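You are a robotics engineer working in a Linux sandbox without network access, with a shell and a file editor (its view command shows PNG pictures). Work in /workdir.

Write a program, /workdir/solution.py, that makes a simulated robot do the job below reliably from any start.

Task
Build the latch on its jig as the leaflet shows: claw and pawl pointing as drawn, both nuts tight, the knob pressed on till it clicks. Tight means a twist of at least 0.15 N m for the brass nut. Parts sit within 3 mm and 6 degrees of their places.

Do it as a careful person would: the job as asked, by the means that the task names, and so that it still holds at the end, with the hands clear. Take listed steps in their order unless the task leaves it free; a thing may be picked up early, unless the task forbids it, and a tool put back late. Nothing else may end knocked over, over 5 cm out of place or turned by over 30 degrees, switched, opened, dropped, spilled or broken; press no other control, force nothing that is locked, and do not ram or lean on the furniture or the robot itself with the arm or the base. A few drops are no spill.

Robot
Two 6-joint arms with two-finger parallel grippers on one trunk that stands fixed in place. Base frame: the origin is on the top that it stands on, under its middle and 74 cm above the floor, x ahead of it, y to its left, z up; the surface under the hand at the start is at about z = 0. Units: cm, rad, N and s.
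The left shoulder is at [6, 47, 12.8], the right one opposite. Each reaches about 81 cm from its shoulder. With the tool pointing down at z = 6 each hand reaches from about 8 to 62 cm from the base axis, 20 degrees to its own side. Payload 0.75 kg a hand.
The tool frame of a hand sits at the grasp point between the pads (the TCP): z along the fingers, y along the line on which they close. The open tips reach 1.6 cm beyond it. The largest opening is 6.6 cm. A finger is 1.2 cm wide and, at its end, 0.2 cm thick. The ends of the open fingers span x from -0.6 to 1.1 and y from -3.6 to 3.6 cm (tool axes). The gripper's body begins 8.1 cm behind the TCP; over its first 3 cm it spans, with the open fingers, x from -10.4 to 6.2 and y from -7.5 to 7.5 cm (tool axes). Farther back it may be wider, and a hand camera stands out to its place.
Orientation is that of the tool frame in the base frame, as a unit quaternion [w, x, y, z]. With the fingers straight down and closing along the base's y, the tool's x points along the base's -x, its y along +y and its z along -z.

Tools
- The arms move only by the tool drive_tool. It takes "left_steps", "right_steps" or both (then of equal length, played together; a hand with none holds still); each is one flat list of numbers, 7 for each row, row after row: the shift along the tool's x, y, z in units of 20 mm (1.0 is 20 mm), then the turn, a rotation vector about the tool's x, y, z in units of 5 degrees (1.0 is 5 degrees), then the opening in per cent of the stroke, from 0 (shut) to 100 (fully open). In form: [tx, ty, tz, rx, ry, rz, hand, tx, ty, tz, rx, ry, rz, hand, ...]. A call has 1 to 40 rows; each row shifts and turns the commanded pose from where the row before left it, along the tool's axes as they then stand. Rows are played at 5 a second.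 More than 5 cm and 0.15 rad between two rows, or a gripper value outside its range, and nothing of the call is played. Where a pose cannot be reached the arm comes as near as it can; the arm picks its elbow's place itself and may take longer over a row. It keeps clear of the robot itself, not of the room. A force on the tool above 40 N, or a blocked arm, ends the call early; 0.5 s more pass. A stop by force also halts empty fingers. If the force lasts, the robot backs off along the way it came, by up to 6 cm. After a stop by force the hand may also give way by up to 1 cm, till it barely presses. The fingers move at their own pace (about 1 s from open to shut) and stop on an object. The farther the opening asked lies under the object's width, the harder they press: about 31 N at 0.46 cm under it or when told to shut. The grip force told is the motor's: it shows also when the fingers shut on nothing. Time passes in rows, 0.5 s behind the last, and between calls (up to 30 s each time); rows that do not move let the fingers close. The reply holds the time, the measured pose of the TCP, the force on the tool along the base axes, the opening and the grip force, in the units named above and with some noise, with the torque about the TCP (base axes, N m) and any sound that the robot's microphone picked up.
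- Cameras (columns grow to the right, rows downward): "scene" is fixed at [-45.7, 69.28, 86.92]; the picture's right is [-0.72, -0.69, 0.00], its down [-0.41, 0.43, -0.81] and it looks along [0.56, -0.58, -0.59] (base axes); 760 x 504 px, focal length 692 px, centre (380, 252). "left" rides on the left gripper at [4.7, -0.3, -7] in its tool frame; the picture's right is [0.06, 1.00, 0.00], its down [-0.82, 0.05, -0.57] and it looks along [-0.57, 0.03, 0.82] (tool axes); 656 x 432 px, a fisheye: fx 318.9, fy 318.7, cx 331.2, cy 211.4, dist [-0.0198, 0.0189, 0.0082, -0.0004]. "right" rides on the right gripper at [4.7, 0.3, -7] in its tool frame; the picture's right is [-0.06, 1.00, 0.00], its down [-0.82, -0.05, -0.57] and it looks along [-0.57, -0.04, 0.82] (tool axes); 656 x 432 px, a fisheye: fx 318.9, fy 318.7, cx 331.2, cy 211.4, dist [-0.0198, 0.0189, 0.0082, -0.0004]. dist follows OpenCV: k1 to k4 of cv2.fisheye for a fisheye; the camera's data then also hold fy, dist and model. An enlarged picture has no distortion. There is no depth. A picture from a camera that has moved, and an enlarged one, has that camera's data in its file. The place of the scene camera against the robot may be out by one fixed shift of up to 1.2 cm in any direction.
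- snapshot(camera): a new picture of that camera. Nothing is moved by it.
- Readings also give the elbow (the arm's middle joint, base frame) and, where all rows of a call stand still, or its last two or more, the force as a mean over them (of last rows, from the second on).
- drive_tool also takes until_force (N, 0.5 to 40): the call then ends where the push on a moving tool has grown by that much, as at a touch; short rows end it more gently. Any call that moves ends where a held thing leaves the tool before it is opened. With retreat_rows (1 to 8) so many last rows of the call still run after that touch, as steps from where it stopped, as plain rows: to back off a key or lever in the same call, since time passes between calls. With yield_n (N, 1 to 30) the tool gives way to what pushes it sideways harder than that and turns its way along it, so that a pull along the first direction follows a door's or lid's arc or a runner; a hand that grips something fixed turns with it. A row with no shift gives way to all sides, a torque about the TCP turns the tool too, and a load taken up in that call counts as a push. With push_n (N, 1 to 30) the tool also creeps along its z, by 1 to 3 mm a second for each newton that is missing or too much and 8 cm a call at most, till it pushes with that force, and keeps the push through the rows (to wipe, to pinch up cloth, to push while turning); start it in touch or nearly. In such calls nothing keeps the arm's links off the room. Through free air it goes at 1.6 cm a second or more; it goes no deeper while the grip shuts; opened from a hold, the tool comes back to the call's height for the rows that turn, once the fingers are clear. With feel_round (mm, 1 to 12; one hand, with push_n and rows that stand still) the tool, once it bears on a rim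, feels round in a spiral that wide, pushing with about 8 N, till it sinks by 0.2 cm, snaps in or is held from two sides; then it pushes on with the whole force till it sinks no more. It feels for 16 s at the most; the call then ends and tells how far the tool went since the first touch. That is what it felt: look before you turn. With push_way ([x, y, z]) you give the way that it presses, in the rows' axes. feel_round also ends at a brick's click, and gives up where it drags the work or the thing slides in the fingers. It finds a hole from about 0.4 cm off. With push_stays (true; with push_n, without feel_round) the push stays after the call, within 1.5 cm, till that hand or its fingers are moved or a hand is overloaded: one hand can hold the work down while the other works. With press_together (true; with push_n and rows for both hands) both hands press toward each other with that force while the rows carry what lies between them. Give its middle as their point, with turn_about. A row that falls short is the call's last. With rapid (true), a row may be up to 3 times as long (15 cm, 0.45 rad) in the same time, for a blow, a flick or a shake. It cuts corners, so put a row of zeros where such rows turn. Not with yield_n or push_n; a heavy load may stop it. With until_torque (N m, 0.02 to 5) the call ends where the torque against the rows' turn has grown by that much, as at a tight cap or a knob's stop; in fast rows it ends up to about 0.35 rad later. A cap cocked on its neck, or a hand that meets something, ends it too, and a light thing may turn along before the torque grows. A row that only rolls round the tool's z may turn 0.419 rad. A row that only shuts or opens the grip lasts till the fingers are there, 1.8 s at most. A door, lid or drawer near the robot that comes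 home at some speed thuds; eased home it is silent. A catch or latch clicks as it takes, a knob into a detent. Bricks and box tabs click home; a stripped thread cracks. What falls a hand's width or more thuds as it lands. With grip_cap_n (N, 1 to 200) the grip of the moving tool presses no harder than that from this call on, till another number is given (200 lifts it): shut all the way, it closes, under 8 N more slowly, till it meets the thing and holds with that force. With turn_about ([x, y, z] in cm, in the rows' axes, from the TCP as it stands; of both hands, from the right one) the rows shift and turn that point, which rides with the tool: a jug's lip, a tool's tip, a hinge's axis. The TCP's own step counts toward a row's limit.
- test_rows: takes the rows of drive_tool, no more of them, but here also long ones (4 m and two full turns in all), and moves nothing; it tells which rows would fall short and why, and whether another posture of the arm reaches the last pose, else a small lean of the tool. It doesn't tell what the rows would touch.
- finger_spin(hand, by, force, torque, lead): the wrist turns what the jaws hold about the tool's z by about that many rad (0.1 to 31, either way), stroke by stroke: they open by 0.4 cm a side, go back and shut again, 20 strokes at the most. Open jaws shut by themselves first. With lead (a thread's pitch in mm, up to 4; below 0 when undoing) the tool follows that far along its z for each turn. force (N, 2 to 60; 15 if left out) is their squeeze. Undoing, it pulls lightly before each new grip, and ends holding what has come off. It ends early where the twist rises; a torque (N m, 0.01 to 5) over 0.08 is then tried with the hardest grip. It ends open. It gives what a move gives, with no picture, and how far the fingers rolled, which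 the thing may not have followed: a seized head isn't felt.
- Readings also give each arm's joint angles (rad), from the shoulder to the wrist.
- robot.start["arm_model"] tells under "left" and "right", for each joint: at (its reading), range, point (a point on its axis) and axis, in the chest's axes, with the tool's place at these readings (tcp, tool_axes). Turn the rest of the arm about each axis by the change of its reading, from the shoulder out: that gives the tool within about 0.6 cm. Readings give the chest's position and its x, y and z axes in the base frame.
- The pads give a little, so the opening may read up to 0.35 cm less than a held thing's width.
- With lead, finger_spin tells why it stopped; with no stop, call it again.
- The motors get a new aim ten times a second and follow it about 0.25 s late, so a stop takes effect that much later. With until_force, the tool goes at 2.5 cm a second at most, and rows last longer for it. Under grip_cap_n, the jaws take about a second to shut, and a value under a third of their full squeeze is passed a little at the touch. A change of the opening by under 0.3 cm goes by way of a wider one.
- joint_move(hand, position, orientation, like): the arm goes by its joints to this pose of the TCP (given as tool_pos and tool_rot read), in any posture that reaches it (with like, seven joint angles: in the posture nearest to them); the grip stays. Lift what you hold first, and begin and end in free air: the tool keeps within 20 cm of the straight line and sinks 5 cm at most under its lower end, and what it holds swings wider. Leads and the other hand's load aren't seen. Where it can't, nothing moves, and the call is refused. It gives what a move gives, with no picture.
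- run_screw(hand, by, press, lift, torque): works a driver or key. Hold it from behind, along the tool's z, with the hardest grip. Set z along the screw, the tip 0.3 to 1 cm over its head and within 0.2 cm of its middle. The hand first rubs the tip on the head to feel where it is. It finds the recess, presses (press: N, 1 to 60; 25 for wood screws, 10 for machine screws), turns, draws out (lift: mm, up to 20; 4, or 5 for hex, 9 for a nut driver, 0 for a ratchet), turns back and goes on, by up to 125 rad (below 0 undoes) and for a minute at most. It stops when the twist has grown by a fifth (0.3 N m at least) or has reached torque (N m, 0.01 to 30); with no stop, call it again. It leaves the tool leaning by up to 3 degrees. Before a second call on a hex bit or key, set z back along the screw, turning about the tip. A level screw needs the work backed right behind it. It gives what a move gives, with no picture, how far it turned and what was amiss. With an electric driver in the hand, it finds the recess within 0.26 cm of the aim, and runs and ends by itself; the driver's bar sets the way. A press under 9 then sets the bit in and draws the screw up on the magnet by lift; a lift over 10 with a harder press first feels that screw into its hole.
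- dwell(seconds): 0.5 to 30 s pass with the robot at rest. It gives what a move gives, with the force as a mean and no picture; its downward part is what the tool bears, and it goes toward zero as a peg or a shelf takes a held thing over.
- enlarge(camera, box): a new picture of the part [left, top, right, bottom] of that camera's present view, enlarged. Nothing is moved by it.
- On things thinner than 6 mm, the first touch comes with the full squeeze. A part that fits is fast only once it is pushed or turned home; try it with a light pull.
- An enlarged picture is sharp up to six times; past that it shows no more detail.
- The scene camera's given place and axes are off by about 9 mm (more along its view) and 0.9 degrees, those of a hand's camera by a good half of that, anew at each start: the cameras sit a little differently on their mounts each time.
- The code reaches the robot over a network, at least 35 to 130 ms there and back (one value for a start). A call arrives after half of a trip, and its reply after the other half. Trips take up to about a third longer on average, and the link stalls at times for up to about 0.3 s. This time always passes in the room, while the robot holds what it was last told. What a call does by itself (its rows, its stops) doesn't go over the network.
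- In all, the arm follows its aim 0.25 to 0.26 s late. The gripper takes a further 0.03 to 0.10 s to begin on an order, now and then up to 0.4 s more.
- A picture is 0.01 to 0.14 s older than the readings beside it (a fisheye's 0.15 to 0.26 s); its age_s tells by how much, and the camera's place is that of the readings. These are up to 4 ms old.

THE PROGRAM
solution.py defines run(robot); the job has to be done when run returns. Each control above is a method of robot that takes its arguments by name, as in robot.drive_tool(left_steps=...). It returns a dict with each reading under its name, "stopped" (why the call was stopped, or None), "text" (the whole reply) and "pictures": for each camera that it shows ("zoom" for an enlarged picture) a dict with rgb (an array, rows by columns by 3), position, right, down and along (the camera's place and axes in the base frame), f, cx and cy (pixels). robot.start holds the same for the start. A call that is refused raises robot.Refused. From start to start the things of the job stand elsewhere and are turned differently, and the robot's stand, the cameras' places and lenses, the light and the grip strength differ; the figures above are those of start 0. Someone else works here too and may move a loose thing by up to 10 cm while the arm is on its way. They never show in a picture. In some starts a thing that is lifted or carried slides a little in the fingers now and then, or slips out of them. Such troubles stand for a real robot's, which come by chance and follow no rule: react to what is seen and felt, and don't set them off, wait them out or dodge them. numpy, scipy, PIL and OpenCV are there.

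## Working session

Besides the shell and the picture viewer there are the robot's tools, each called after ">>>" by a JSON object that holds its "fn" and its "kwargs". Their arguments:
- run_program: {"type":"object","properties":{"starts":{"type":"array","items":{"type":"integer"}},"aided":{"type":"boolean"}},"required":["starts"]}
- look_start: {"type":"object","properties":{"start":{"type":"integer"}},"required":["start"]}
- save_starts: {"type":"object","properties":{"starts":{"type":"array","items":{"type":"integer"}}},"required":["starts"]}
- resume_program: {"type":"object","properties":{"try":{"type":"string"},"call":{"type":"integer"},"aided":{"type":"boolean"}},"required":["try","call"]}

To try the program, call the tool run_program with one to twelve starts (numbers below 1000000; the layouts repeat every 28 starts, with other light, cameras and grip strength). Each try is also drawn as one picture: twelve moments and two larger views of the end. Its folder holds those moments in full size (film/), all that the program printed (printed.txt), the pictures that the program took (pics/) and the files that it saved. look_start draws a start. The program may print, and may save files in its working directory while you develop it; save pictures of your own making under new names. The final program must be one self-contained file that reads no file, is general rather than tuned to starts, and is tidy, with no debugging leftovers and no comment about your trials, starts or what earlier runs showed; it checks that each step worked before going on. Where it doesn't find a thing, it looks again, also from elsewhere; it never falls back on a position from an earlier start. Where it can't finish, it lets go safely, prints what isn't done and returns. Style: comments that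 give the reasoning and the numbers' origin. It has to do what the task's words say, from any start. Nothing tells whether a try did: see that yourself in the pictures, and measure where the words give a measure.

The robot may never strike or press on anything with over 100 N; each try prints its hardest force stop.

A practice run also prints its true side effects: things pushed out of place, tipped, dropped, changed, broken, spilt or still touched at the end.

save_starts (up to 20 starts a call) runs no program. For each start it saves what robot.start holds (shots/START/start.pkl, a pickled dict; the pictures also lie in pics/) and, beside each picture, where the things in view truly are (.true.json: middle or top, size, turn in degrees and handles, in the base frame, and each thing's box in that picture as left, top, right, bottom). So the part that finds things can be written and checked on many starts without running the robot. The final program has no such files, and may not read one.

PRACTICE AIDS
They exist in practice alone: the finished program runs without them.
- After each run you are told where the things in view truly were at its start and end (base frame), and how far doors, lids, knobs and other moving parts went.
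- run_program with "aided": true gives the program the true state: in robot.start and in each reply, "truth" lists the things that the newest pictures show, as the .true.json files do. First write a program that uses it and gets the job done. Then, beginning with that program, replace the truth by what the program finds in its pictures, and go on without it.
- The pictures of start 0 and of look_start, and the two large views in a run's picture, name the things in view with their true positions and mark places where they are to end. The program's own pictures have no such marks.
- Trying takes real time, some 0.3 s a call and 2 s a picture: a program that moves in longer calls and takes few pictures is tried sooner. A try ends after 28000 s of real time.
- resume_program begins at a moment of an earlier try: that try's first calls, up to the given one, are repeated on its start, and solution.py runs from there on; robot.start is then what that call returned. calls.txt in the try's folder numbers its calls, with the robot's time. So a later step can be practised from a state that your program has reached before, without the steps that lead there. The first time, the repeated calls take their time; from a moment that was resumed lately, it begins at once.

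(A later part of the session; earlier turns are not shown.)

View /workdir/view/f336.png

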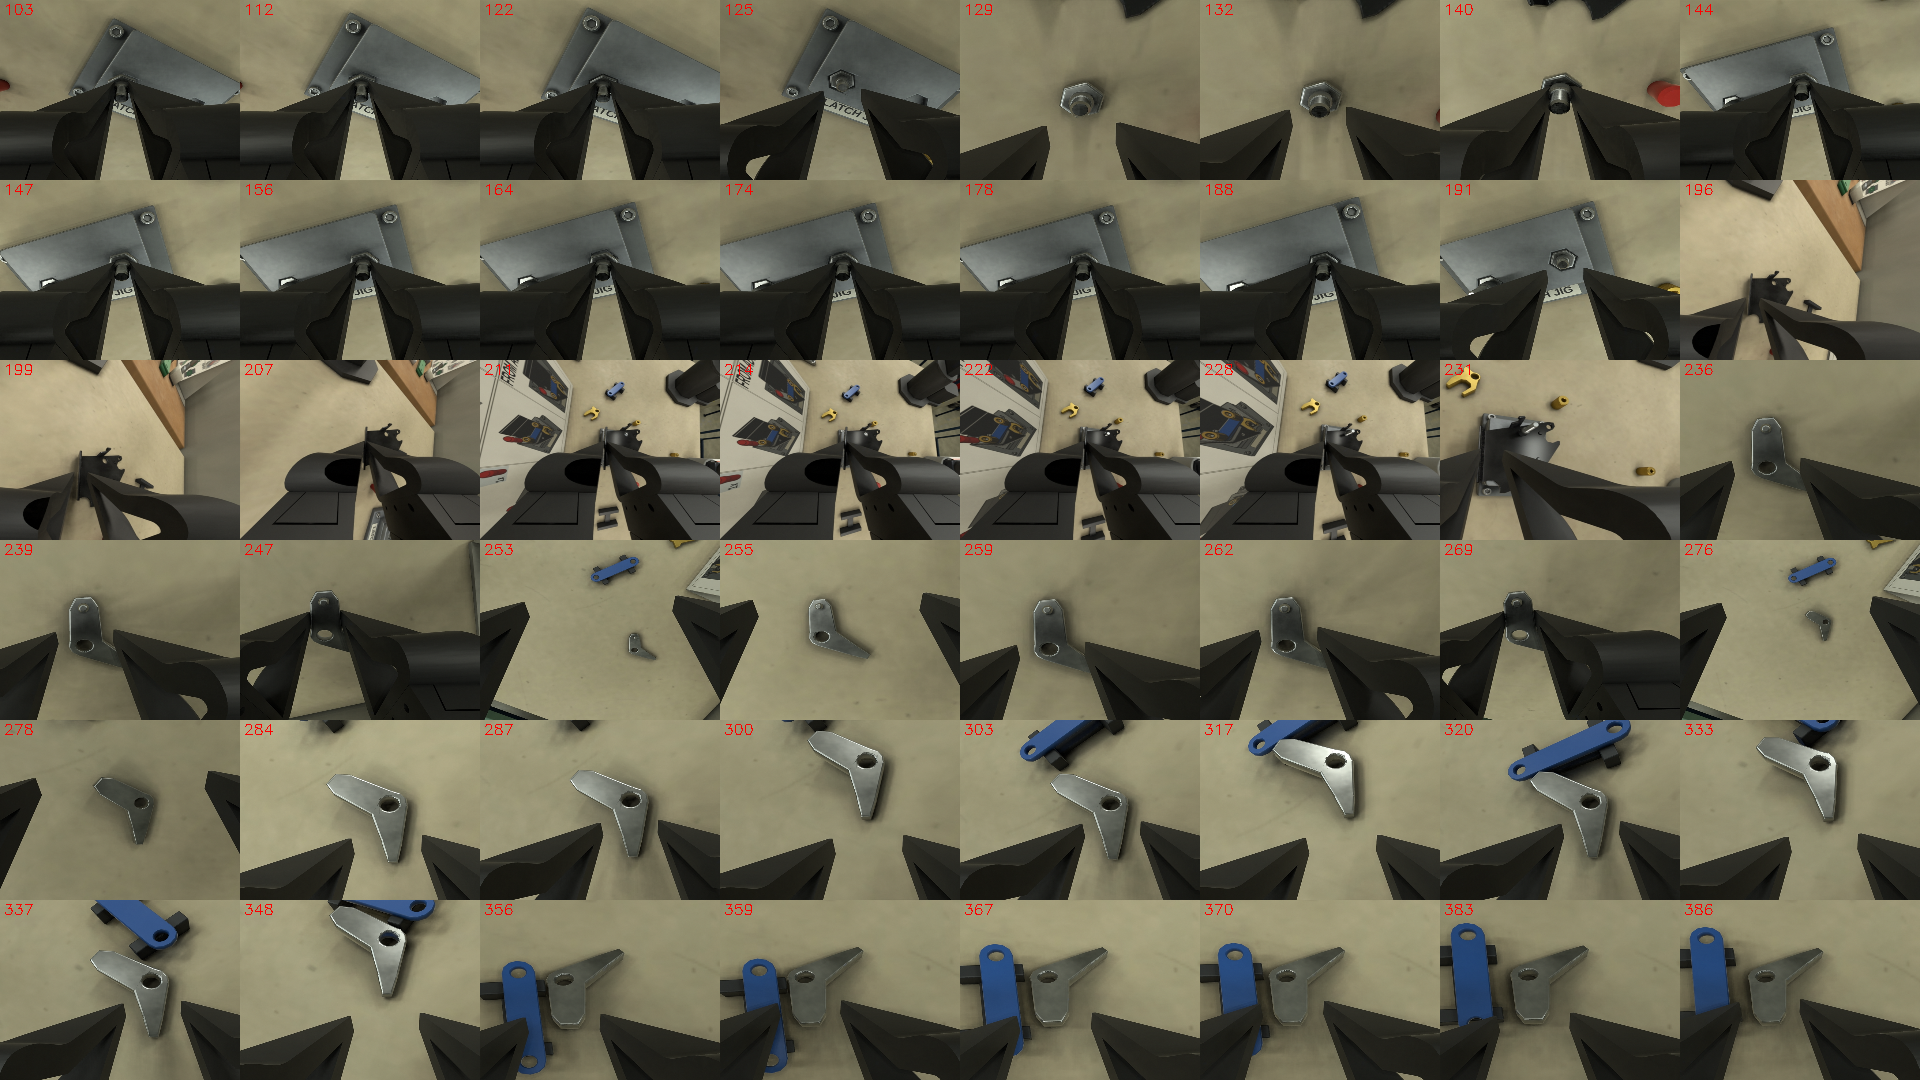

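View /workdir/view/f325.png

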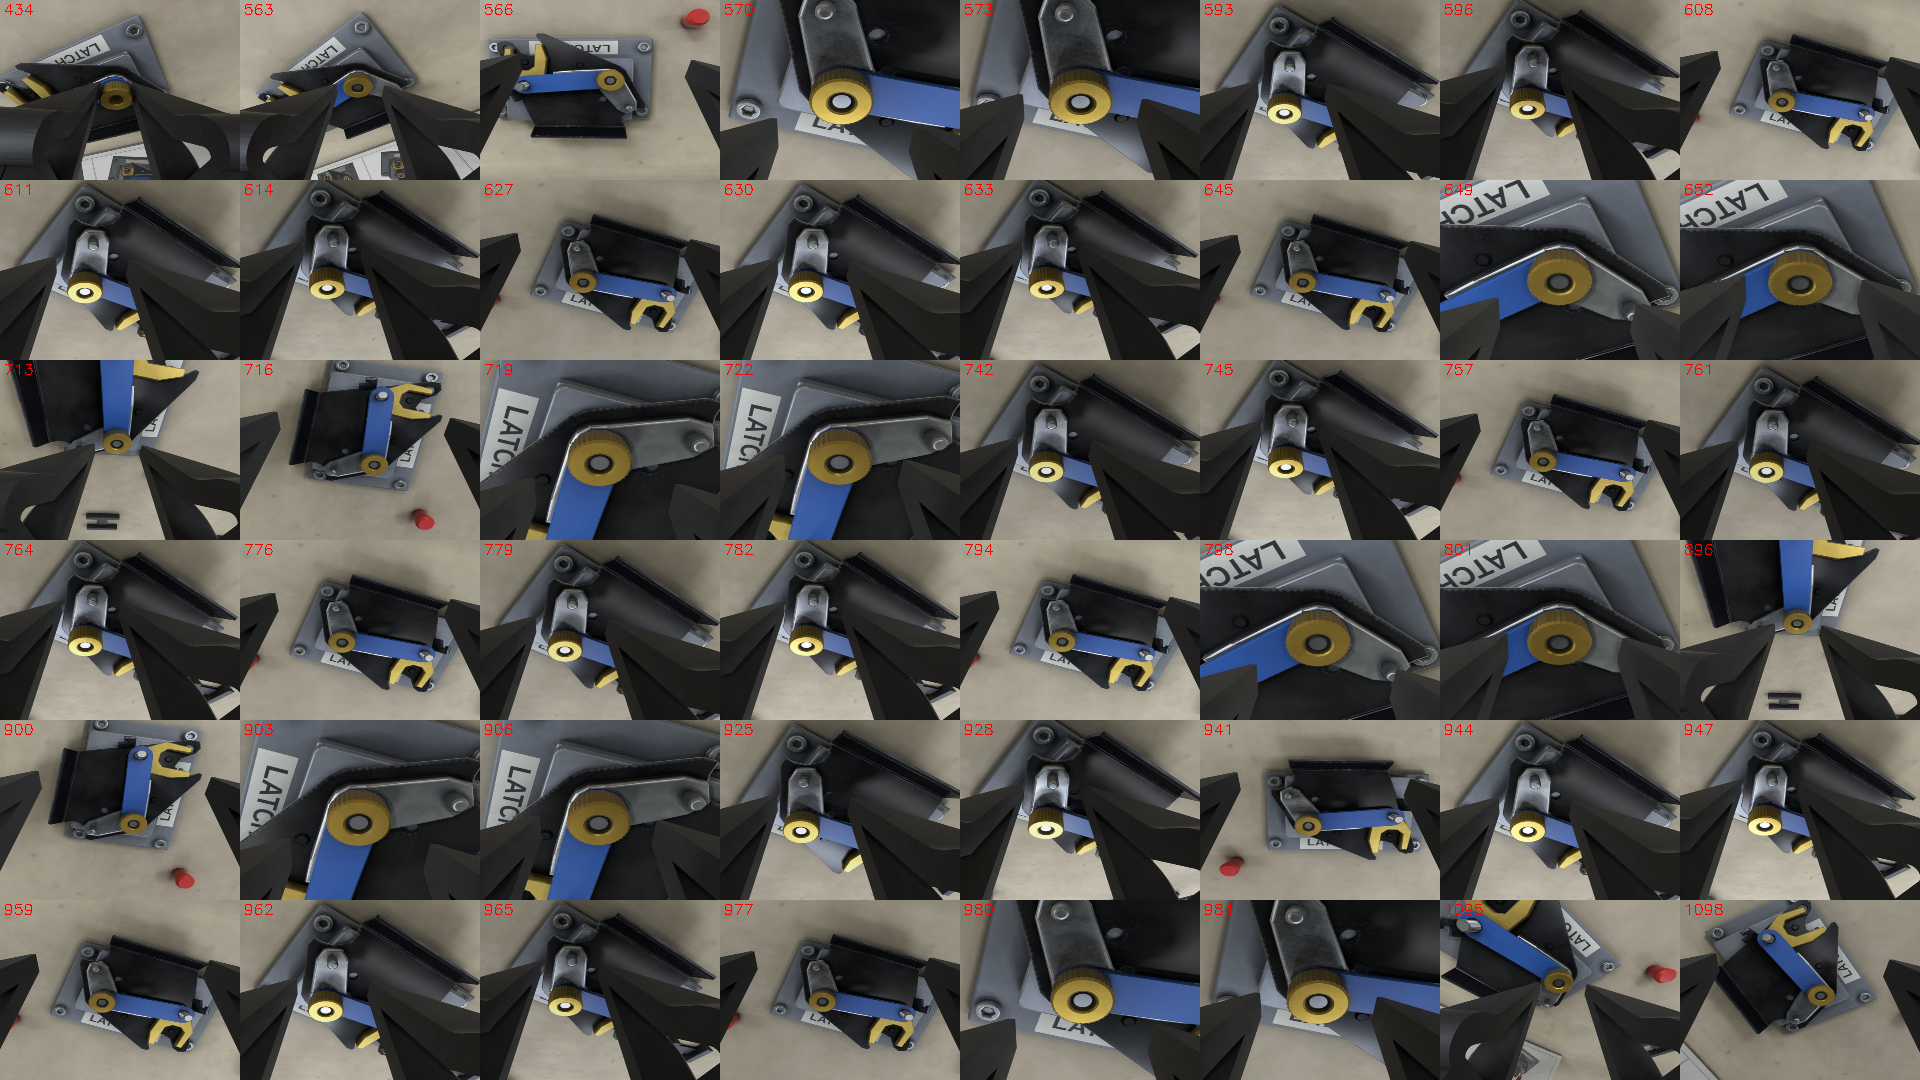

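```bash
cd /workdir && md5sum solution.py old/final_053.py && wc -l src/*.py && cat src/j_job.py
```

```text
4d1232ec7575bc235b16d8e8886e7131  solution.py
4d1232ec7575bc235b16d8e8886e7131  old/final_053.py
   228 src/a_geom.py
   105 src/b_shapes.py
   283 src/c_view.py
   307 src/d_arm.py
   136 src/e_filter.py
   171 src/f_room.py
   297 src/g_find.py
   182 src/h_plan.py
   120 src/i_hands.py
   488 src/j_job.py
  2317 total


# ----------------------------------------------------------------------------------------------
# The latch, in the leaflet's order.
# ----------------------------------------------------------------------------------------------
BOLT_TIPS = POCKET_FLOOR + BOLT_LENGTH
LEVER_LEVEL = JIG_TOP + SHEET
NUT_LEVEL = LEVER_LEVEL + LEVER + STRAP
THREAD = 7.6  # a nut slips over the bolt's end down to this height over its seat; six turns do the rest
TIGHT = 0.15  # N m


class Step(NamedTuple):
    name: str
    kind: str
    seat: np.ndarray  # the part's place on the jig
    entry: float      # how far over its place it meets the pocket or the pins
    pins: tuple = ()  # the steps that put in what it goes over
    drop: float = 0.0  # it is let go this far over its place


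def seat(x, y, z, degrees=0.0):
    return shift(x, y, z) @ turn('z', degrees)


STEPS = [
    Step('left bolt', 'bolt', seat(*PIVOTS[0], POCKET_FLOOR), JIG_TOP - POCKET_FLOOR),
    Step('right bolt', 'bolt', seat(*PIVOTS[1], POCKET_FLOOR), JIG_TOP - POCKET_FLOOR),
    Step('bracket', 'bracket', seat(0, 0, JIG_TOP), BOLT_TIPS - JIG_TOP, ('left bolt', 'right bolt')),
    Step('pawl', 'pawl', seat(*PIVOTS[0], LEVER_LEVEL, -0.8), BOLT_TIPS - LEVER_LEVEL, ('left bolt',)),
    Step('claw', 'claw', seat(*PIVOTS[1], LEVER_LEVEL), BOLT_TIPS - LEVER_LEVEL, ('right bolt',)),
    Step('strap', 'strap', seat(0, 0, LEVER_LEVEL + LEVER, 5.87), BOLT_TIPS - LEVER_LEVEL - LEVER,
         ('left bolt', 'right bolt'), drop=3.0),
    Step('left nut', 'nut', seat(*PIVOTS[0], NUT_LEVEL), BOLT_TIPS - NUT_LEVEL, ('left bolt',), drop=THREAD),
    Step('right nut', 'nut', seat(*PIVOTS[1], NUT_LEVEL), BOLT_TIPS - NUT_LEVEL, ('right bolt',), drop=THREAD),
    Step('knob', 'knob', seat(*PIVOTS[0] + PIN, LEVER_LEVEL + LEVER), PIN_TOP - LEVER, ('pawl',)),
]
# The middles of each part's holes (of a bolt's head), and how far off they may be as they go down.
HOLES = {kind: [(0, 0, 0)] for kind in GRIPS} | {
    'bracket': np.insert(PIVOTS, 2, 0, axis=1), 'strap': [(-34.2, 0, 0), (34.2, 0, 0)]}
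CATCH = {'bolt': 0.5, 'bracket': 1.4, 'pawl': 1.3, 'claw': 1.3, 'strap': 1.0, 'nut': 1.0, 'knob': 0.6}
GRIPS_IN_PLACE = FITTING_GRIPS | {  # clear of the parts that have gone on since
    'nut': coaxial(8, 20.5), 'pawl': pinches(shift(-16, 25, 0), 1.2, 19.0, (-54, 126))}
LEVER_UNDER = {'left nut': STEPS[3], 'right nut': STEPS[4]}


class Builder(Hands):
    def __init__(self, robot):
        super().__init__(robot)
        self.fitted, self.last_seen = {}, np.array([300.0, 0, 0])

    def place_of(self, step):
        """The part's place on the jig, going by where the tips of its pins are seen to be."""
        pins = [self.fitted.get(name) for name in step.pins]
        if not pins or None in pins:
            return step.seat
        tips = np.array([apply(pin.local, (*PIN, PIN_TOP) if pin.kind == 'pawl' else (0, 0, BOLT_LENGTH))
                         for pin in pins])
        degrees = yaw_of(step.seat)
        if len(pins) == 2:
            degrees += math.degrees(math.atan2(*(tips[1] - tips[0])[1::-1]) - math.atan2(*PIVOTS[1][::-1]))
        return seat(*tips.mean(0)[:2], step.seat[2, 3], degrees)

    def goals(self, step):
        """The poses in which the part may be let go, with their costs."""
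        place = self.jig.T @ raised(self.place_of(step), step.drop)
        goals = [(0.0, place @ turn('z', angle)) for angle in twins(step.kind)]
        if step.kind == 'bracket':
            # Its flange leans the hand towards the leaflet; tipping it forwards gives the hand room.
            goals += [(degrees / 6, raised(place, 6) @ turn('x', degrees)) for degrees in (6, 12)]
        return goals

    def loose(self, kind):
        return [thing for thing in self.known(kind) if thing not in self.fitted.values()]

    def relay(self, thing, step):
        """Move a part to a free place on the table, from where it can be fitted."""
        plan = self.plan_righting(thing) if thing.toppled() else self.plan_relay(thing, self.goals(step))
        if not plan:  # a closer look and a smaller margin may yet show one
            self.clearance = max(self.clearance - 0.6, -1.2)
            self.filter.loosen(thing, *lying_doubt(thing, 2, 3))
            if not self.look_again(thing, lying_doubt(thing, 6, 8)):
                raise Missing(thing)
            raise Trouble(f'no grip is free for the {step.kind}')
        note('RELAY', step.name, plan.arm.side, plan.cost, plan.grip.cost, plan.goal[:3, 3], tilt_of(thing.T), tilt_of(plan.goal))
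        self.pick(thing, plan.arm, plan.grip)
        self.set_down(plan.arm, plan.goal)

    def fetch(self, step):
        """Take up a part for this step, by way of a free place on the table if no one grip will do."""
        for _ in range(4):
            things = self.loose(step.kind)
            if not things:
                raise Trouble(f'the {step.name} is not to be found')
            # One that lies on the jig is in the way, so it comes first.
            things = [thing for thing in things if np.linalg.norm(thing.middle() - self.jig.middle()) < 70] or things
            plans = [(self.plan(thing, thing.T, self.goals(step), FITTING_GRIPS[step.kind]), thing) for thing in things]
            direct = [pair for pair in plans if pair[0]]
            if direct:
                plan, thing = min(direct, key=lambda pair: pair[0].cost)
                note('PLAN', step.name, plan.arm.side, plan.cost, plan.grip.cost, tilt_of(plan.goal))
                self.last_seen = thing.middle()
                self.pick(thing, plan.arm, plan.grip)
                return plan
            self.relay(things[0], step)
        raise Trouble(f'no grip suits the {step.kind}')

    def heights(self, thing, step):
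        """How far each of the part's holes is over its place."""
        return apply(inv(self.jig.T) @ thing.T, HOLES[step.kind])[:, 2] - step.seat[2, 3]

    @staticmethod
    def lower(arm, tool, heights, entry):
        """Go down to the tool's pose by way of these heights; stop and ease off if the part is held back."""
        for height in heights:
            arm.follow(arm.line(raised(tool, height), 2), rest=1)
            behind = apart(arm.T, raised(tool, height), FINGERTIPS)[:, 2].mean()
            note('down', height, apart(arm.T, raised(tool, height), FINGERTIPS).mean(0), arm.force)
            if behind > 3:
                return arm.follow(arm.line(raised(tool, height + behind), 4), rest=1)
            if height < entry - 4:
                arm.learn_lag(0.3)

    def insert(self, step, plan):
        """Put the held part into its pocket or over its pins.

        The joints stick and slip by about as much as the fit allows, so this is tried till it goes in.
        The part is lifted for each new try: dragged over the rim, it would swing in the fingers.
        """
        arm, thing = plan.arm, plan.arm.load
        variant = inv(self.jig.T @ self.place_of(step)) @ plan.goal
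        entry = step.entry - variant[2, 3]
        # What is on its pin drops home. But a bolt could tip over in its pocket, and the knob is pressed.
        inside = 3.5 if step.kind in ('bolt', 'knob') else step.entry - 3.5
        around = [self.jig] + [self.fitted[name] for name in step.pins]

        def tool(height=0.0):
            return raised(self.jig.T @ self.place_of(step) @ variant, height) @ inv(thing.local)

        def lined_up(catch):
            for mm in (5, 3.5, 2.5, 1.5):
                if not self.creep(arm, tool(entry), [mm]):
                    return False
                miss = apart(arm.T @ thing.local, tool() @ thing.local, HOLES[step.kind])[:, :2]
                note('miss', np.linalg.norm(miss, axis=1))
                if mm < 3 and np.linalg.norm(miss, axis=1).max() < catch:
                    return True
            return False

        def goes_in():
            # Short steps lead past the entry. A part that has missed it swings up in the fingers with
            # hardly any force, so on a long way down there is a look in between.
            first = [height for height in entry - np.array([0, 2, 4.5, 7.5]) if height > 1]
            then = list(np.linspace(first[-1], 0, math.ceil(first[-1] / 6) + 1)[1:])
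            for heights in [first, then] if first[-1] > 8 else [first + then]:
                self.lower(arm, tool(), heights, entry)
                self.check_load(arm, [self.jig], touched=True)
                note('heights', self.heights(thing, step))
                if self.heights(thing, step).max() > inside:
                    return False
            return True

        self.travel(arm, arm.joints_for(tool(entry + 14), slack=0.09))
        self.check_load(arm, around)
        for attempt in range(12):
            self.creep(arm, tool(entry), (9.5, 7))
            self.check_load(arm, around)
            if lined_up(CATCH[step.kind] + 0.15 * attempt) and goes_in():
                return
            arm.follow(arm.line(tool(entry + 12), 5))
        raise Trouble(f'the {step.name} does not go in')

    def settle(self, step, thing):
        """From now on expect the part on the jig, in its place."""
        angle = min(twins(step.kind), key=lambda a: abs(wrap(yaw_of(thing.local) - yaw_of(step.seat) - a)))
        self.filter.put(thing, self.jig, self.place_of(step) @ turn('z', angle), (1, 1, 1.5), (2, 2, 3))

    def sits_right(self, step, thing):
        aside = apart(thing.local, step.seat, np.mean(HOLES[step.kind], axis=0))[:2]
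        note('INSPECT', step.name, aside, self.heights(thing, step), tilt_of(thing.local), wrap(yaw_of(thing.local) - yaw_of(step.seat), KINDS[step.kind].period or 1e-9))
        return np.abs(self.heights(thing, step)).max() < 2.5 and np.linalg.norm(aside) < 4 and tilt_of(thing.local) < 5

    # --- The nuts

    def over_nut(self, step, arm):
        """The tool on the bolt's axis, turned as it is. Its tips are 7.5 mm over the strap, clear of the hook."""
        axis = self.jig.T @ self.place_of(step) @ shift(0, 0, 7.5 + TIP)
        return axis @ turn('z', yaw_of(inv(axis) @ arm.pose_at(arm.wanted) @ DOWN)) @ DOWN

    def free_roll(self, step, arm):
        """Leave the held nut to its bolt; returns from which angle to which the last joint can turn clockwise."""
        nut, arm.load = arm.load, None
        self.filter.hand_over(nut, self.jig)
        self.filter.loosen(nut, (0.3, 0.3, THREAD / 2), 0.5)
        obstacles, ends = self.obstacles(arm, ignore=[nut, self.fitted['strap']] + self.known('bolt')), []
        *posture, spin = arm.line(self.over_nut(step, arm), 50)[-1]
        for limit in arm.sign[5] * np.array([-2.75, 2.55]):  # short of its range, to leave room for tightening
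            angles = np.linspace(spin, limit, 20)
            free = [self.gap(arm, np.r_[posture, angle], obstacles, 19, 29) > 0 for angle in angles[1:]]
            ends.append(angles[(free + [False]).index(False)])
        note('ROLL', *ends, arm.wanted[5])
        if abs(ends[1] - ends[0]) < 1:
            raise Trouble(f'the hand has no room to turn the {step.name}')
        return ends

    def grip_anew(self, step, arm, angle, aside):
        """Let go of the nut, turn the wrist back to that angle and take the nut again, so far along the pads."""
        arm.set_opening(30)
        for _ in range(3):
            arm.follow(arm.line(raised(self.over_nut(step, arm) @ shift(-aside, 0, 0), 11), 6))
            arm.roll(angle)
            tool = self.over_nut(step, arm) @ shift(-aside, 0, 0)
            self.creep(arm, tool, (6, 2.5, 0))
            if np.abs(apart(arm.T, tool, FINGERTIPS)).max() < 2.7:
                break
        arm.set_opening(0)
        if not 16 < arm.opening < 23:
            arm.set_opening(30)
            raise Trouble(f'the fingers did not close well on the {step.name}')

    @staticmethod
    def tighten(arm, enough):
        """Turn on in small steps till it is ample or the pads slip; says whether the nut bore enough twist (N m).

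        How much the pads can twist rises and falls as the knurl passes under them, once in 45 degrees.
        """
        most = 0.0
        with contextlib.suppress(Trouble):  # the pads may roll off the nut, or the wrist give up
            for _ in range(18):
                arm.roll(arm.wanted[5] + 0.05 * arm.sign[5], step=0.026, rest=2)
                twisting = -arm.torque @ arm.T[:3, 2] - 0.08  # the wrist's own friction is in the reading
                most = max(most, twisting)
                note('tighten', arm.torque, arm.force, arm.q[5], arm.opening)
                if most > 2 * TIGHT or (most > enough and twisting < most):
                    break
        return most > enough

    def screw_on(self, step, arm):
        """Run the nut down stroke by stroke. The wrist alone turns, so the hand stays over the bolt."""
        back, ahead = self.free_roll(step, arm)
        margin = 0.1  # N m: four times the reading's scatter, and twice will do if the grip can give no more
        for _ in range(math.ceil(55 / abs(ahead - back)) + 2):  # 55 rad are half as much again as the thread has
            self.grip_anew(step, arm, back, 1)
            try:
                arm.roll(ahead, until_torque=TIGHT)
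                note('stroke', arm.torque, arm.force, arm.opening)
            except Stopped:
                # For the hard turn the nut has to sit in the middle of the pads, not at the tool's axis.
                self.grip_anew(step, arm, np.clip(arm.q[5], *sorted((back, ahead - 0.6 * arm.sign[5]))), 3)
                if self.tighten(arm, TIGHT + margin):
                    return arm.set_opening(30)
                margin = max(margin - 0.02, 0.05)
        raise Trouble(f'the {step.name} does not get tight')

    def slacken(self, step):
        """Undo a nut by a third of a turn, which frees the lever under it."""
        arm = self.hold_in_place(self.fitted[step.name])
        back, ahead = self.free_roll(step, arm)
        self.grip_anew(step, arm, ahead, 3)
        with contextlib.suppress(Trouble):  # as in tightening
            arm.roll(np.clip(ahead - 2.1 * arm.sign[5], *sorted((back, ahead))), step=0.05)
        note('slackened', arm.torque, arm.force, arm.opening)
        arm.set_opening(30)
        self.back_out(arm, RISE['nut'])
        del self.fitted[step.name]

    def fasten(self, step):
        """Fit a nut. The lever under it may be dragged round as it runs down, and is clamped once it is tight."""
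        lever = LEVER_UNDER[step.name]
        for limit in (3, 4, 5, 5):  # degrees; at 5 the knob is 3 mm from its place
            if step.name in self.fitted:
                self.persist(self.slacken, step)
                self.persist(self.straighten, lever)
            self.persist(self.fit, step)
            self.persist(self.look_at_lever, lever)
            note('LEVER', lever.name, self.swing(lever))
            if abs(self.swing(lever)) < limit:
                return
        raise Trouble(f'the {lever.name} does not stay as drawn')

    # --- The levers

    def swing(self, step):
        """How far (degrees) a lever is turned from how it is drawn."""
        return yaw_of(inv(self.jig.T @ step.seat) @ self.fitted[step.name].T)

    def look_at_lever(self, step):
        self.filter.loosen(self.fitted[step.name], 0.3, (0.3, 0.3, 3), about=(0, 0, 0))
        if not self.look_again(self.fitted[step.name], SWUNG):
            raise Trouble(f'the {step.name} cannot be made out')

    def straighten(self, step):
        """Turn a lever about its bolt till it points as drawn, well within the 6 degrees allowed."""
        lever = self.fitted[step.name]
        for _ in range(3):
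            if abs(self.swing(step)) < 2.5:
                return
            note('STRAIGHTEN', step.name, self.swing(step))
            arm = self.hold_in_place(lever)
            self.creep(arm, lever.T @ turn('z', -self.swing(step)) @ inv(lever.local), (0, 0))
            self.let_go(arm, self.jig)
            self.back_out(arm, RISE[step.kind])
            self.settle(step, lever)
            self.look_at_lever(step)

    # --- The knob

    def press_on(self, arm):
        """Press harder by stages till the knob has clicked, which takes some 10 N. At 30 N the pads would slip.

        The microphone can miss a click, so a knob that bears twice that force counts as on, too.
        """
        for push in range(2, 30, 2):
            arm.follow([arm.wanted], push=push, rest=2)
            note('push', push, arm.force, arm.clicked)
            home = arm.force[2] > (12 if any(each.clicked for each in self.arms) else 21)
            if home or np.linalg.norm(arm.force) > 30:
                break
        arm.follow([arm.wanted], rest=1)
        if not home:
            raise Trouble('the knob does not click')

    # --- Step by step

    def on_its_pin(self, step):
        """The loose part, if any, that is already on the way down to this step's place."""
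        for thing in self.loose(step.kind):
            aside = apart(inv(self.jig.T) @ thing.T, step.seat, np.mean(HOLES[step.kind], axis=0))
            if np.linalg.norm(aside[:2]) < 4 and aside[2] < step.entry - 2:
                return thing
        return None

    def hold_in_place(self, thing):
        """Take hold of a part on the jig without lifting it; returns the arm that does."""
        plan = self.plan(thing, thing.T, [(0.0, thing.T)], GRIPS_IN_PLACE[thing.kind])
        if not plan:
            raise Trouble(f'no grip is free for the {thing.kind} on the jig')
        self.take_hold(thing, plan.arm, plan.grip)
        return plan.arm

    def inspect(self, step, thing, arm):
        """See that a part has gone home. One picture tells little of its height, so a doubt gets a second one."""
        if self.look(arm, thing, [self.jig], ASKEW) and self.sits_right(step, thing):
            return
        self.filter.loosen(thing, 2, 3)
        if not self.look_again(thing, ASKEW):
            raise Missing(thing)
        if not self.sits_right(step, thing):
            raise Trouble(f'the {step.name} does not sit right')

    def fit(self, step):
        started = step.kind in ('nut', 'knob') and self.on_its_pin(step)
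        if started:  # it may be fast already, and lifting it would lift the latch: go on from where it is
            arm = self.hold_in_place(started)
        else:
            plan = self.fetch(step)
            for each in self.arms:
                each.clicked = False
            self.insert(step, plan)
            arm = plan.arm
        thing = arm.load
        note('before release', twist(inv(self.jig.T @ step.seat) @ thing.T) * [1, 1, 1, 57.3, 57.3, 57.3])
        if step.kind == 'knob':
            self.press_on(arm)
        if step.kind == 'nut':
            self.screw_on(step, arm)
        else:
            self.let_go(arm, self.jig)
        self.settle(step, thing)
        self.back_out(arm, RISE[step.kind])
        self.inspect(step, thing, arm)
        self.fitted[step.name], self.clearance = thing, 0.0

    def look_in_place(self, lost):
        """A part that was lost over its place may have dropped into it."""
        step = next((step for step in STEPS if step.kind == lost.kind and step.name not in self.fitted), None)
        self.filter.hand_over(lost, self.jig)
        if step and np.linalg.norm(apart(lost.local, step.seat, np.mean(HOLES[step.kind], axis=0))[:2]) < 15:
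            self.settle(step, lost)
            self.filter.loosen(lost, (0, 0, step.entry / 3), 0)
            if self.look_again(lost, ASKEW):
                self.things.append(lost)

    def clear_the_way(self):
        """Move the parts that the bracket's flange would put out of reach, while it is not on yet."""
        for step in STEPS[3:]:
            for thing in self.loose(step.kind):
                if np.linalg.norm(thing.middle() - self.jig.middle()) > 200:
                    continue
                (bracket,) = self.known('bracket')
                lying, bracket.local = bracket.local, self.jig.T @ STEPS[2].seat
                free = self.plan(thing, thing.T, [(0.0, thing.T)], GRIPS[step.kind])
                bracket.local = lying
                if not free:
                    self.relay(thing, step)

    @staticmethod
    def back_off(arm):
        """Go up from the work; an arm at full stretch has to draw in for that."""
        inwards = unit((arm.shoulder - arm.T[:3, 3]) * (1, 1, 0))
        for way in (40 * UP, 15 * UP, 25 * UP + 15 * inwards):
            if arm.T[2, 3] < 100:
                with contextlib.suppress(Trouble):
                    arm.forget_aim()
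                    return arm.follow(arm.line(shift(*way) @ arm.T, 5), rest=2)

    def free_hands(self):
        """Get the hands empty and clear of the work."""
        for arm in self.arms:
            if arm.load and arm.load in self.fastened():
                self.let_go(arm, self.jig)
            elif not arm.load and arm.grip == 0:
                arm.set_opening(arm.opening + SPARE)
            self.back_off(arm)
            if arm.load:
                self.put_away(arm)

    def fastened(self):
        """The parts that must not be lifted."""
        return [*self.fitted.values()] + [self.on_its_pin(step) for step in STEPS if step.kind in ('nut', 'knob')]

    def recover(self, trouble):
        """Free the hands and find all parts again, so that a step can begin anew."""
        note('RECOVER', trouble)
        lost = trouble.thing if isinstance(trouble, Missing) else None
        for arm in self.arms:
            if not lost:
                arm.setbacks.append(arm.q)
            elif arm.load is lost:
                arm.load = None
                self.filter.hand_over(lost, None)
        if lost in self.things and lost not in self.fitted.values():
            self.last_seen = lost.middle()
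            self.upset.add(lost.kind)
            self.free_hands()
            self.things.remove(lost)
            self.look_in_place(lost)
        self.free_hands()
        if self.jig:
            self.find_parts(self.last_seen)

    def persist(self, action, *arguments):
        trouble = None
        for _ in range(10):
            try:
                if trouble:
                    print(f'Beginning the step again: {trouble}.')
                    self.recover(trouble)
                return action(*arguments)
            except (Trouble, ValueError) as new:  # the latter is what a fit raises that breaks down
                trouble = new
        raise trouble

    def build(self):
        self.persist(self.get_bearings)
        checkpoint(self, 'bearings')
        with contextlib.suppress(Trouble):  # what cannot be moved now may yet be reached later
            self.persist(self.clear_the_way)
        for step in STEPS:
            if step.kind == 'nut':
                self.fasten(step)
            else:
                self.persist(self.fit, step)
            if step.kind == 'bracket':  # if it lay on its rest, that shows only now
                self.persist(self.survey, ['bracket rest'], self.last_seen)
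            if step.kind in ('pawl', 'claw'):
                self.persist(self.straighten, step)
            checkpoint(self, step.name)

    def withdraw(self):
        for arm in self.arms:
            with contextlib.suppress(Trouble):
                arm.load = None
                arm.set_opening(max(arm.opening + SPARE * (arm.grip == 0), 20))
                self.park(arm)


def run(robot):
    builder = Builder(robot)
    try:
        builder.build()
    except Exception as trouble:  # whatever it was, the hands must end up empty and clear
        note('FAILED', trouble)
        left = [step.name for step in STEPS if step.name not in builder.fitted]
        print(f'Not done: {trouble}. Not fitted: {", ".join(left) or "nothing"}.')
        with contextlib.suppress(Trouble):
            builder.free_hands()
    builder.withdraw()
```

```bash
cd /workdir && cat src/h_plan.py
```

```text
# ----------------------------------------------------------------------------------------------
# Choosing a hand and a grip that suit both where a part lies and where it goes.
# ----------------------------------------------------------------------------------------------
STANDOFF = 45.0  # the hand comes in and leaves along its own axis over this distance
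SPARE = 12.0     # the fingers open this much wider than the part


class Grip(NamedTuple):
    T: np.ndarray  # the tool's pose in the part's frame
    width: float
    cost: float


class Plan(NamedTuple):
    cost: float
    arm: Arm
    grip: Grip
    goal: np.ndarray


def pinches(face, low, width, angles, pitches=(0, 10, 20, 30, 40, -10, -20, -30), cost=0):
    """Grips from above a frame of the part, with the fingertips down at that height in it.

    At angle 0 they close along the frame's y. A negative pitch brings the camera down towards the work.
    """
    grips = []
    for angle, pitch in itertools.product(angles, pitches):
        G = turn('z', angle) @ turn('y', pitch) @ DOWN
        x, y, _ = apply(G, (3.8, 0, TIP - 3))  # the middle of the pads' ends
        lowest = apply(G, [(-1.2, 0, TIP), (8.8, 0, TIP)])[:, 2].min()
        lean = pitch / (30 if pitch > 0 else 20)
        grips.append(Grip(face @ shift(-x, -y, low - lowest) @ G, width, cost + lean ** 2))
    return grips


def coaxial(low, width):
    """Grips whose axis is that of a round part, to turn it or to press it."""
    return [Grip(shift(0, 0, low + TIP) @ turn('z', angle) @ DOWN, width, 0.0) for angle in range(0, 360, 15)]


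ON_FLANGE = FLANGE @ turn('x', -90) @ shift(-2.5, -1.2, 0)
GRIPS = {  # bracket and strap are taken less deep only where the table is in the way
    'bolt': pinches(np.eye(4), HEAD + 3.5, 10.8, range(0, 360, 15)),
    'bracket': pinches(ON_FLANGE, 5.5, 2.4, (0, 180)) + pinches(ON_FLANGE, 9.5, 2.4, (0, 180), cost=2),
    'pawl': pinches(shift(-9, 15, 0), 1.2, 20.5, (-54, 126)),
    'claw': pinches(shift(0.5, -22, 0), 1.2, 33.8, (-95.4, 84.6)),
    'strap': pinches(np.eye(4), -2.0, 19.0, (0, 180)) + pinches(np.eye(4), 0.5, 19.0, (0, 180), cost=2),
    'nut': pinches(np.eye(4), 3.0, 20.5, range(0, 360, 15)),
    'knob': pinches(np.eye(4), 14.0, 18.0, range(0, 360, 15)),
}
FITTING_GRIPS = GRIPS | {'nut': coaxial(2.5, 20.5)}
# These would not fit in on the jig, but they may free a part that lies awkwardly.
GRIPS['bracket'] = GRIPS['bracket'] + pinches(HOOK @ turn('x', -90) @ shift(5, -1.15, 0), 5, 2.3, (0, 180), cost=6)
GRIPS['pawl'] = GRIPS['pawl'] + pinches(shift(15, 1, 0), 1.2, 18.0, (0, 180))
GRIPS['claw'] = GRIPS['claw'] + pinches(shift(2, -3.6, 0), 1.2, 23.7, (0, 180))
# How high over its place a part is before it can be moved sideways, and the fingers once they have left it.
RISE = {'bolt': 35.0, 'bracket': 39.0, 'pawl': 36.0, 'claw': 36.0, 'strap': 28.0, 'nut': 22.0, 'knob': 22.0}
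# Where a toppled part can be pinched: a point of it, the angle (any, if it is round) and the width.
CROSSWISE = {
    'bolt': [((0, 0, 16), None, 10.8), ((0, 0, 4), None, 21.9)],
    'nut': [((0, 0, 8), None, 20.5)], 'knob': [((0, 0, 19.5), None, 18.2)],
    'pawl': [((15, 1, 4.2), 0, 18.0), ((-9, 15, 4.2), -54, 20.5)],
    'claw': [((0.5, -22, 4.2), 84.6, 33.8), ((2, -3.6, 4.2), 0, 23.7)],
}
STEEP = (40, -50)  # the hand can lean this far, either way, with its fingertips at the table
# A toppled part may be let go leaning so far, well short of its balance: it then falls the right way up.
# A knob that stands on its cap is first laid on its side.
LEANS = {'bolt': (11, 20), 'nut': (0, 10, 20), 'knob': (4, 12, 100), 'pawl': (60, 65, 70), 'claw': (65, 70, 75)}


def twins(kind, step=15):
    """The turns about its own axis that leave a part as it was."""
    return np.arange(0, 360, KINDS[kind].period or step)


def lying_at(thing, T, spot, angles=range(0, 360, 45)):
    """Poses of the thing, leaning as at T and turned by these angles, on the table at that spot."""
    centred = shift(*-apply(T, thing.shape.middle()) * (1, 1, 0)) @ thing.shape.grounded(T)
    return [shift(*spot) @ turn('z', angle) @ centred for angle in angles]


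def crosswise_grips(thing, pinch, pitches):
    """Grips from above for a toppled part, as deep as what it lies on allows."""
    point, angle, width = pinch
    if angle is None:
        angle = math.degrees(math.atan2(thing.T[2, 1], thing.T[2, 0]))
    frame = shift(*point) @ turn('z', angle)
    x, y, z, height = (thing.shape.grounded(thing.T) @ frame)[2]
    low = max(-5.5, 1.2 + abs(y) * (width + SPARE) / 2 - height)
    grips = pinches(frame @ turn('y', math.degrees(math.atan2(x, z))), low, width, (0, 180), pitches)
    return [grip for grip in grips  # those for which no wider piece of the part is in the way
            if finger_gap(np.insert(apply(inv(grip.T), thing.dots), 3, 0, axis=1), width + 3, width + SPARE) > 0]


class Planner(Finder):
    def effort(self, arm, T, grip, obstacles, rise, least=0.0):
        """How awkward it is to hold a part that is at T, to lift it and to leave it; inf if that cannot be."""
        tool, postures = T @ grip.T, []
        tips = [(x, y * (grip.width + SPARE) / 2, TIP) for x in (-1.2, 8.8) for y in (-1, 1)]
        if apply(tool, tips)[:, 2].min() < least - 1:
            return math.inf
        # The fingertips end just over what the part lies on, whose height is known to 2 mm: that is no obstacle.
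        for P in (raised(tool, rise), tool @ shift(0, 0, -rise), raised(tool, 2)):
            postures.append(arm.joints_for(P, slack=-least / 30))
            if postures[-1] is None:
                return math.inf
        obstacles = obstacles[np.linalg.norm(obstacles[:, :3] - tool[:3, 3], axis=1) < 350]
        gap = min(self.gap(arm, q, obstacles, grip.width, grip.width + SPARE) for q in postures)
        if gap < least or np.abs(np.diff(postures, axis=0)).max() > 1:
            return math.inf
        to_limits = np.minimum(postures - LOWEST, HIGHEST - postures).min(0)
        stretch = np.interp(postures[-1][2], (0.5, 0.8, 1.2), (2.0, 0.4, 0))  # a stretched arm sags and sticks more
        setbacks = sum(2 * math.exp(-(np.linalg.norm(postures[-1] - q) / 0.4) ** 2) for q in arm.setbacks)
        return 3 / (gap - least + 1) + 8 * (np.maximum(0.3 - to_limits, 0) ** 2).sum() + stretch + setbacks

    def plan(self, thing, T, goals, grips, arms=None):
        """The best way to take the thing from T to one of the goals, which are (cost, pose) pairs, or None."""
        best = Plan(math.inf, None, None, None)
        for arm in arms or self.arms:
            obstacles = self.obstacles(arm, ignore=[thing], parked=True)
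            for grip in sorted(grips, key=lambda grip: grip.cost):
                if grip.cost >= best.cost:
                    break
                pick = grip.cost + self.effort(arm, T, grip, obstacles, STANDOFF, self.clearance)
                for cost, goal in goals:
                    if pick + cost < best.cost:
                        cost += pick + self.effort(arm, goal, grip, obstacles, RISE[thing.kind], self.clearance)
                        tools = [P @ grip.T @ shift(0, 0, -back) for P in (T, goal) for back in (0, STANDOFF)]
                        if cost < best.cost and all(self.permitted(arm, tool) for tool in tools):
                            best = Plan(cost, arm, grip, goal)
        return best if best.arm else None

    def free_spots(self, thing):
        """Places for the thing's middle with room for the fingers round it, the handiest for both arms first."""
        spots = np.insert(np.mgrid[130:460:25, -300:301:25].reshape(2, -1).T, 2, 0.0, axis=1)
        balls = np.vstack([self.obstacles(arm, ignore=[thing], parked=True) for arm in self.arms])
        balls = balls[balls[:, 2] - balls[:, 3] < 60]
        room = (cdist(spots[:, :2], balls[:, :2]) - balls[:, 3]).min(1) - thing.shape.radius()
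        for jig in self.known('jig'):
            room[np.linalg.norm(spots - jig.T[:3, 3], axis=1) < 90] = 0
        reach = cdist(spots, [arm.shoulder for arm in self.arms]).max(1)
        order = np.argsort(reach - 4 * np.minimum(room, 45))
        return spots[order][room[order] > 15]

    def plan_to_table(self, thing, stops, grips):
        """The best move to one of the three handiest places that will do; stops(place) gives its goals."""
        plans = (self.plan(thing, thing.T, stops(spot), grips) for spot in self.free_spots(thing)[:90:3])
        return min(itertools.islice(filter(None, plans), 3), key=lambda plan: plan.cost, default=None)

    def plan_relay(self, thing, goals):
        """A first move to a free place on the table, from where the thing can be taken to one of the goals."""
        def stops(spot):
            poses = lying_at(thing, np.eye(4), spot, np.arange(0, KINDS[thing.kind].period or 1, 45))
            onward = [(self.plan(thing, T, goals, FITTING_GRIPS[thing.kind]), T) for T in poses]
            return [(plan.cost, T @ turn('z', angle)) for plan, T in onward if plan for angle in twins(thing.kind, 60)]

        return self.plan_to_table(thing, stops, GRIPS[thing.kind])

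    def plan_righting(self, thing):
        """A move that turns a toppled part up: the hand takes it leaning one way and leaves it leaning the other.

        If it does not lie suitably for that, a move that lays it so.
        """
        def upright(grips, spot):
            leaning = [(lean, untwist(np.r_[0, 0, 0, way * math.radians(lean) * grips[0].T[:3, 1]]))
                       for lean in LEANS[thing.kind] if lean < tilt_of(thing.T) - 10 for way in (1, -1)]
            return [(lean / 10, goal) for lean, T in leaning for goal in lying_at(thing, T, spot, range(0, 360, 30))]

        def suitable(spot):
            poses = lying_at(thing, thing.shape.resting(thing.T), spot, range(0, 360, 30))
            onward = [(self.plan(thing, T, upright(steep[0], spot), steep[0]), T) for T in poses]
            return [(plan.cost, T) for plan, T in onward if plan]

        steep = list(filter(None, (crosswise_grips(thing, pinch, STEEP) for pinch in CROSSWISE[thing.kind])))
        for grips in steep:
            plan = self.plan_to_table(thing, functools.partial(upright, grips), grips)
            if plan:
                return plan
        grips = [grip for pinch in CROSSWISE[thing.kind] for grip in crosswise_grips(thing, pinch, range(-40, 41, 10))]
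        return self.plan_to_table(thing, suitable, grips) if steep else None
```

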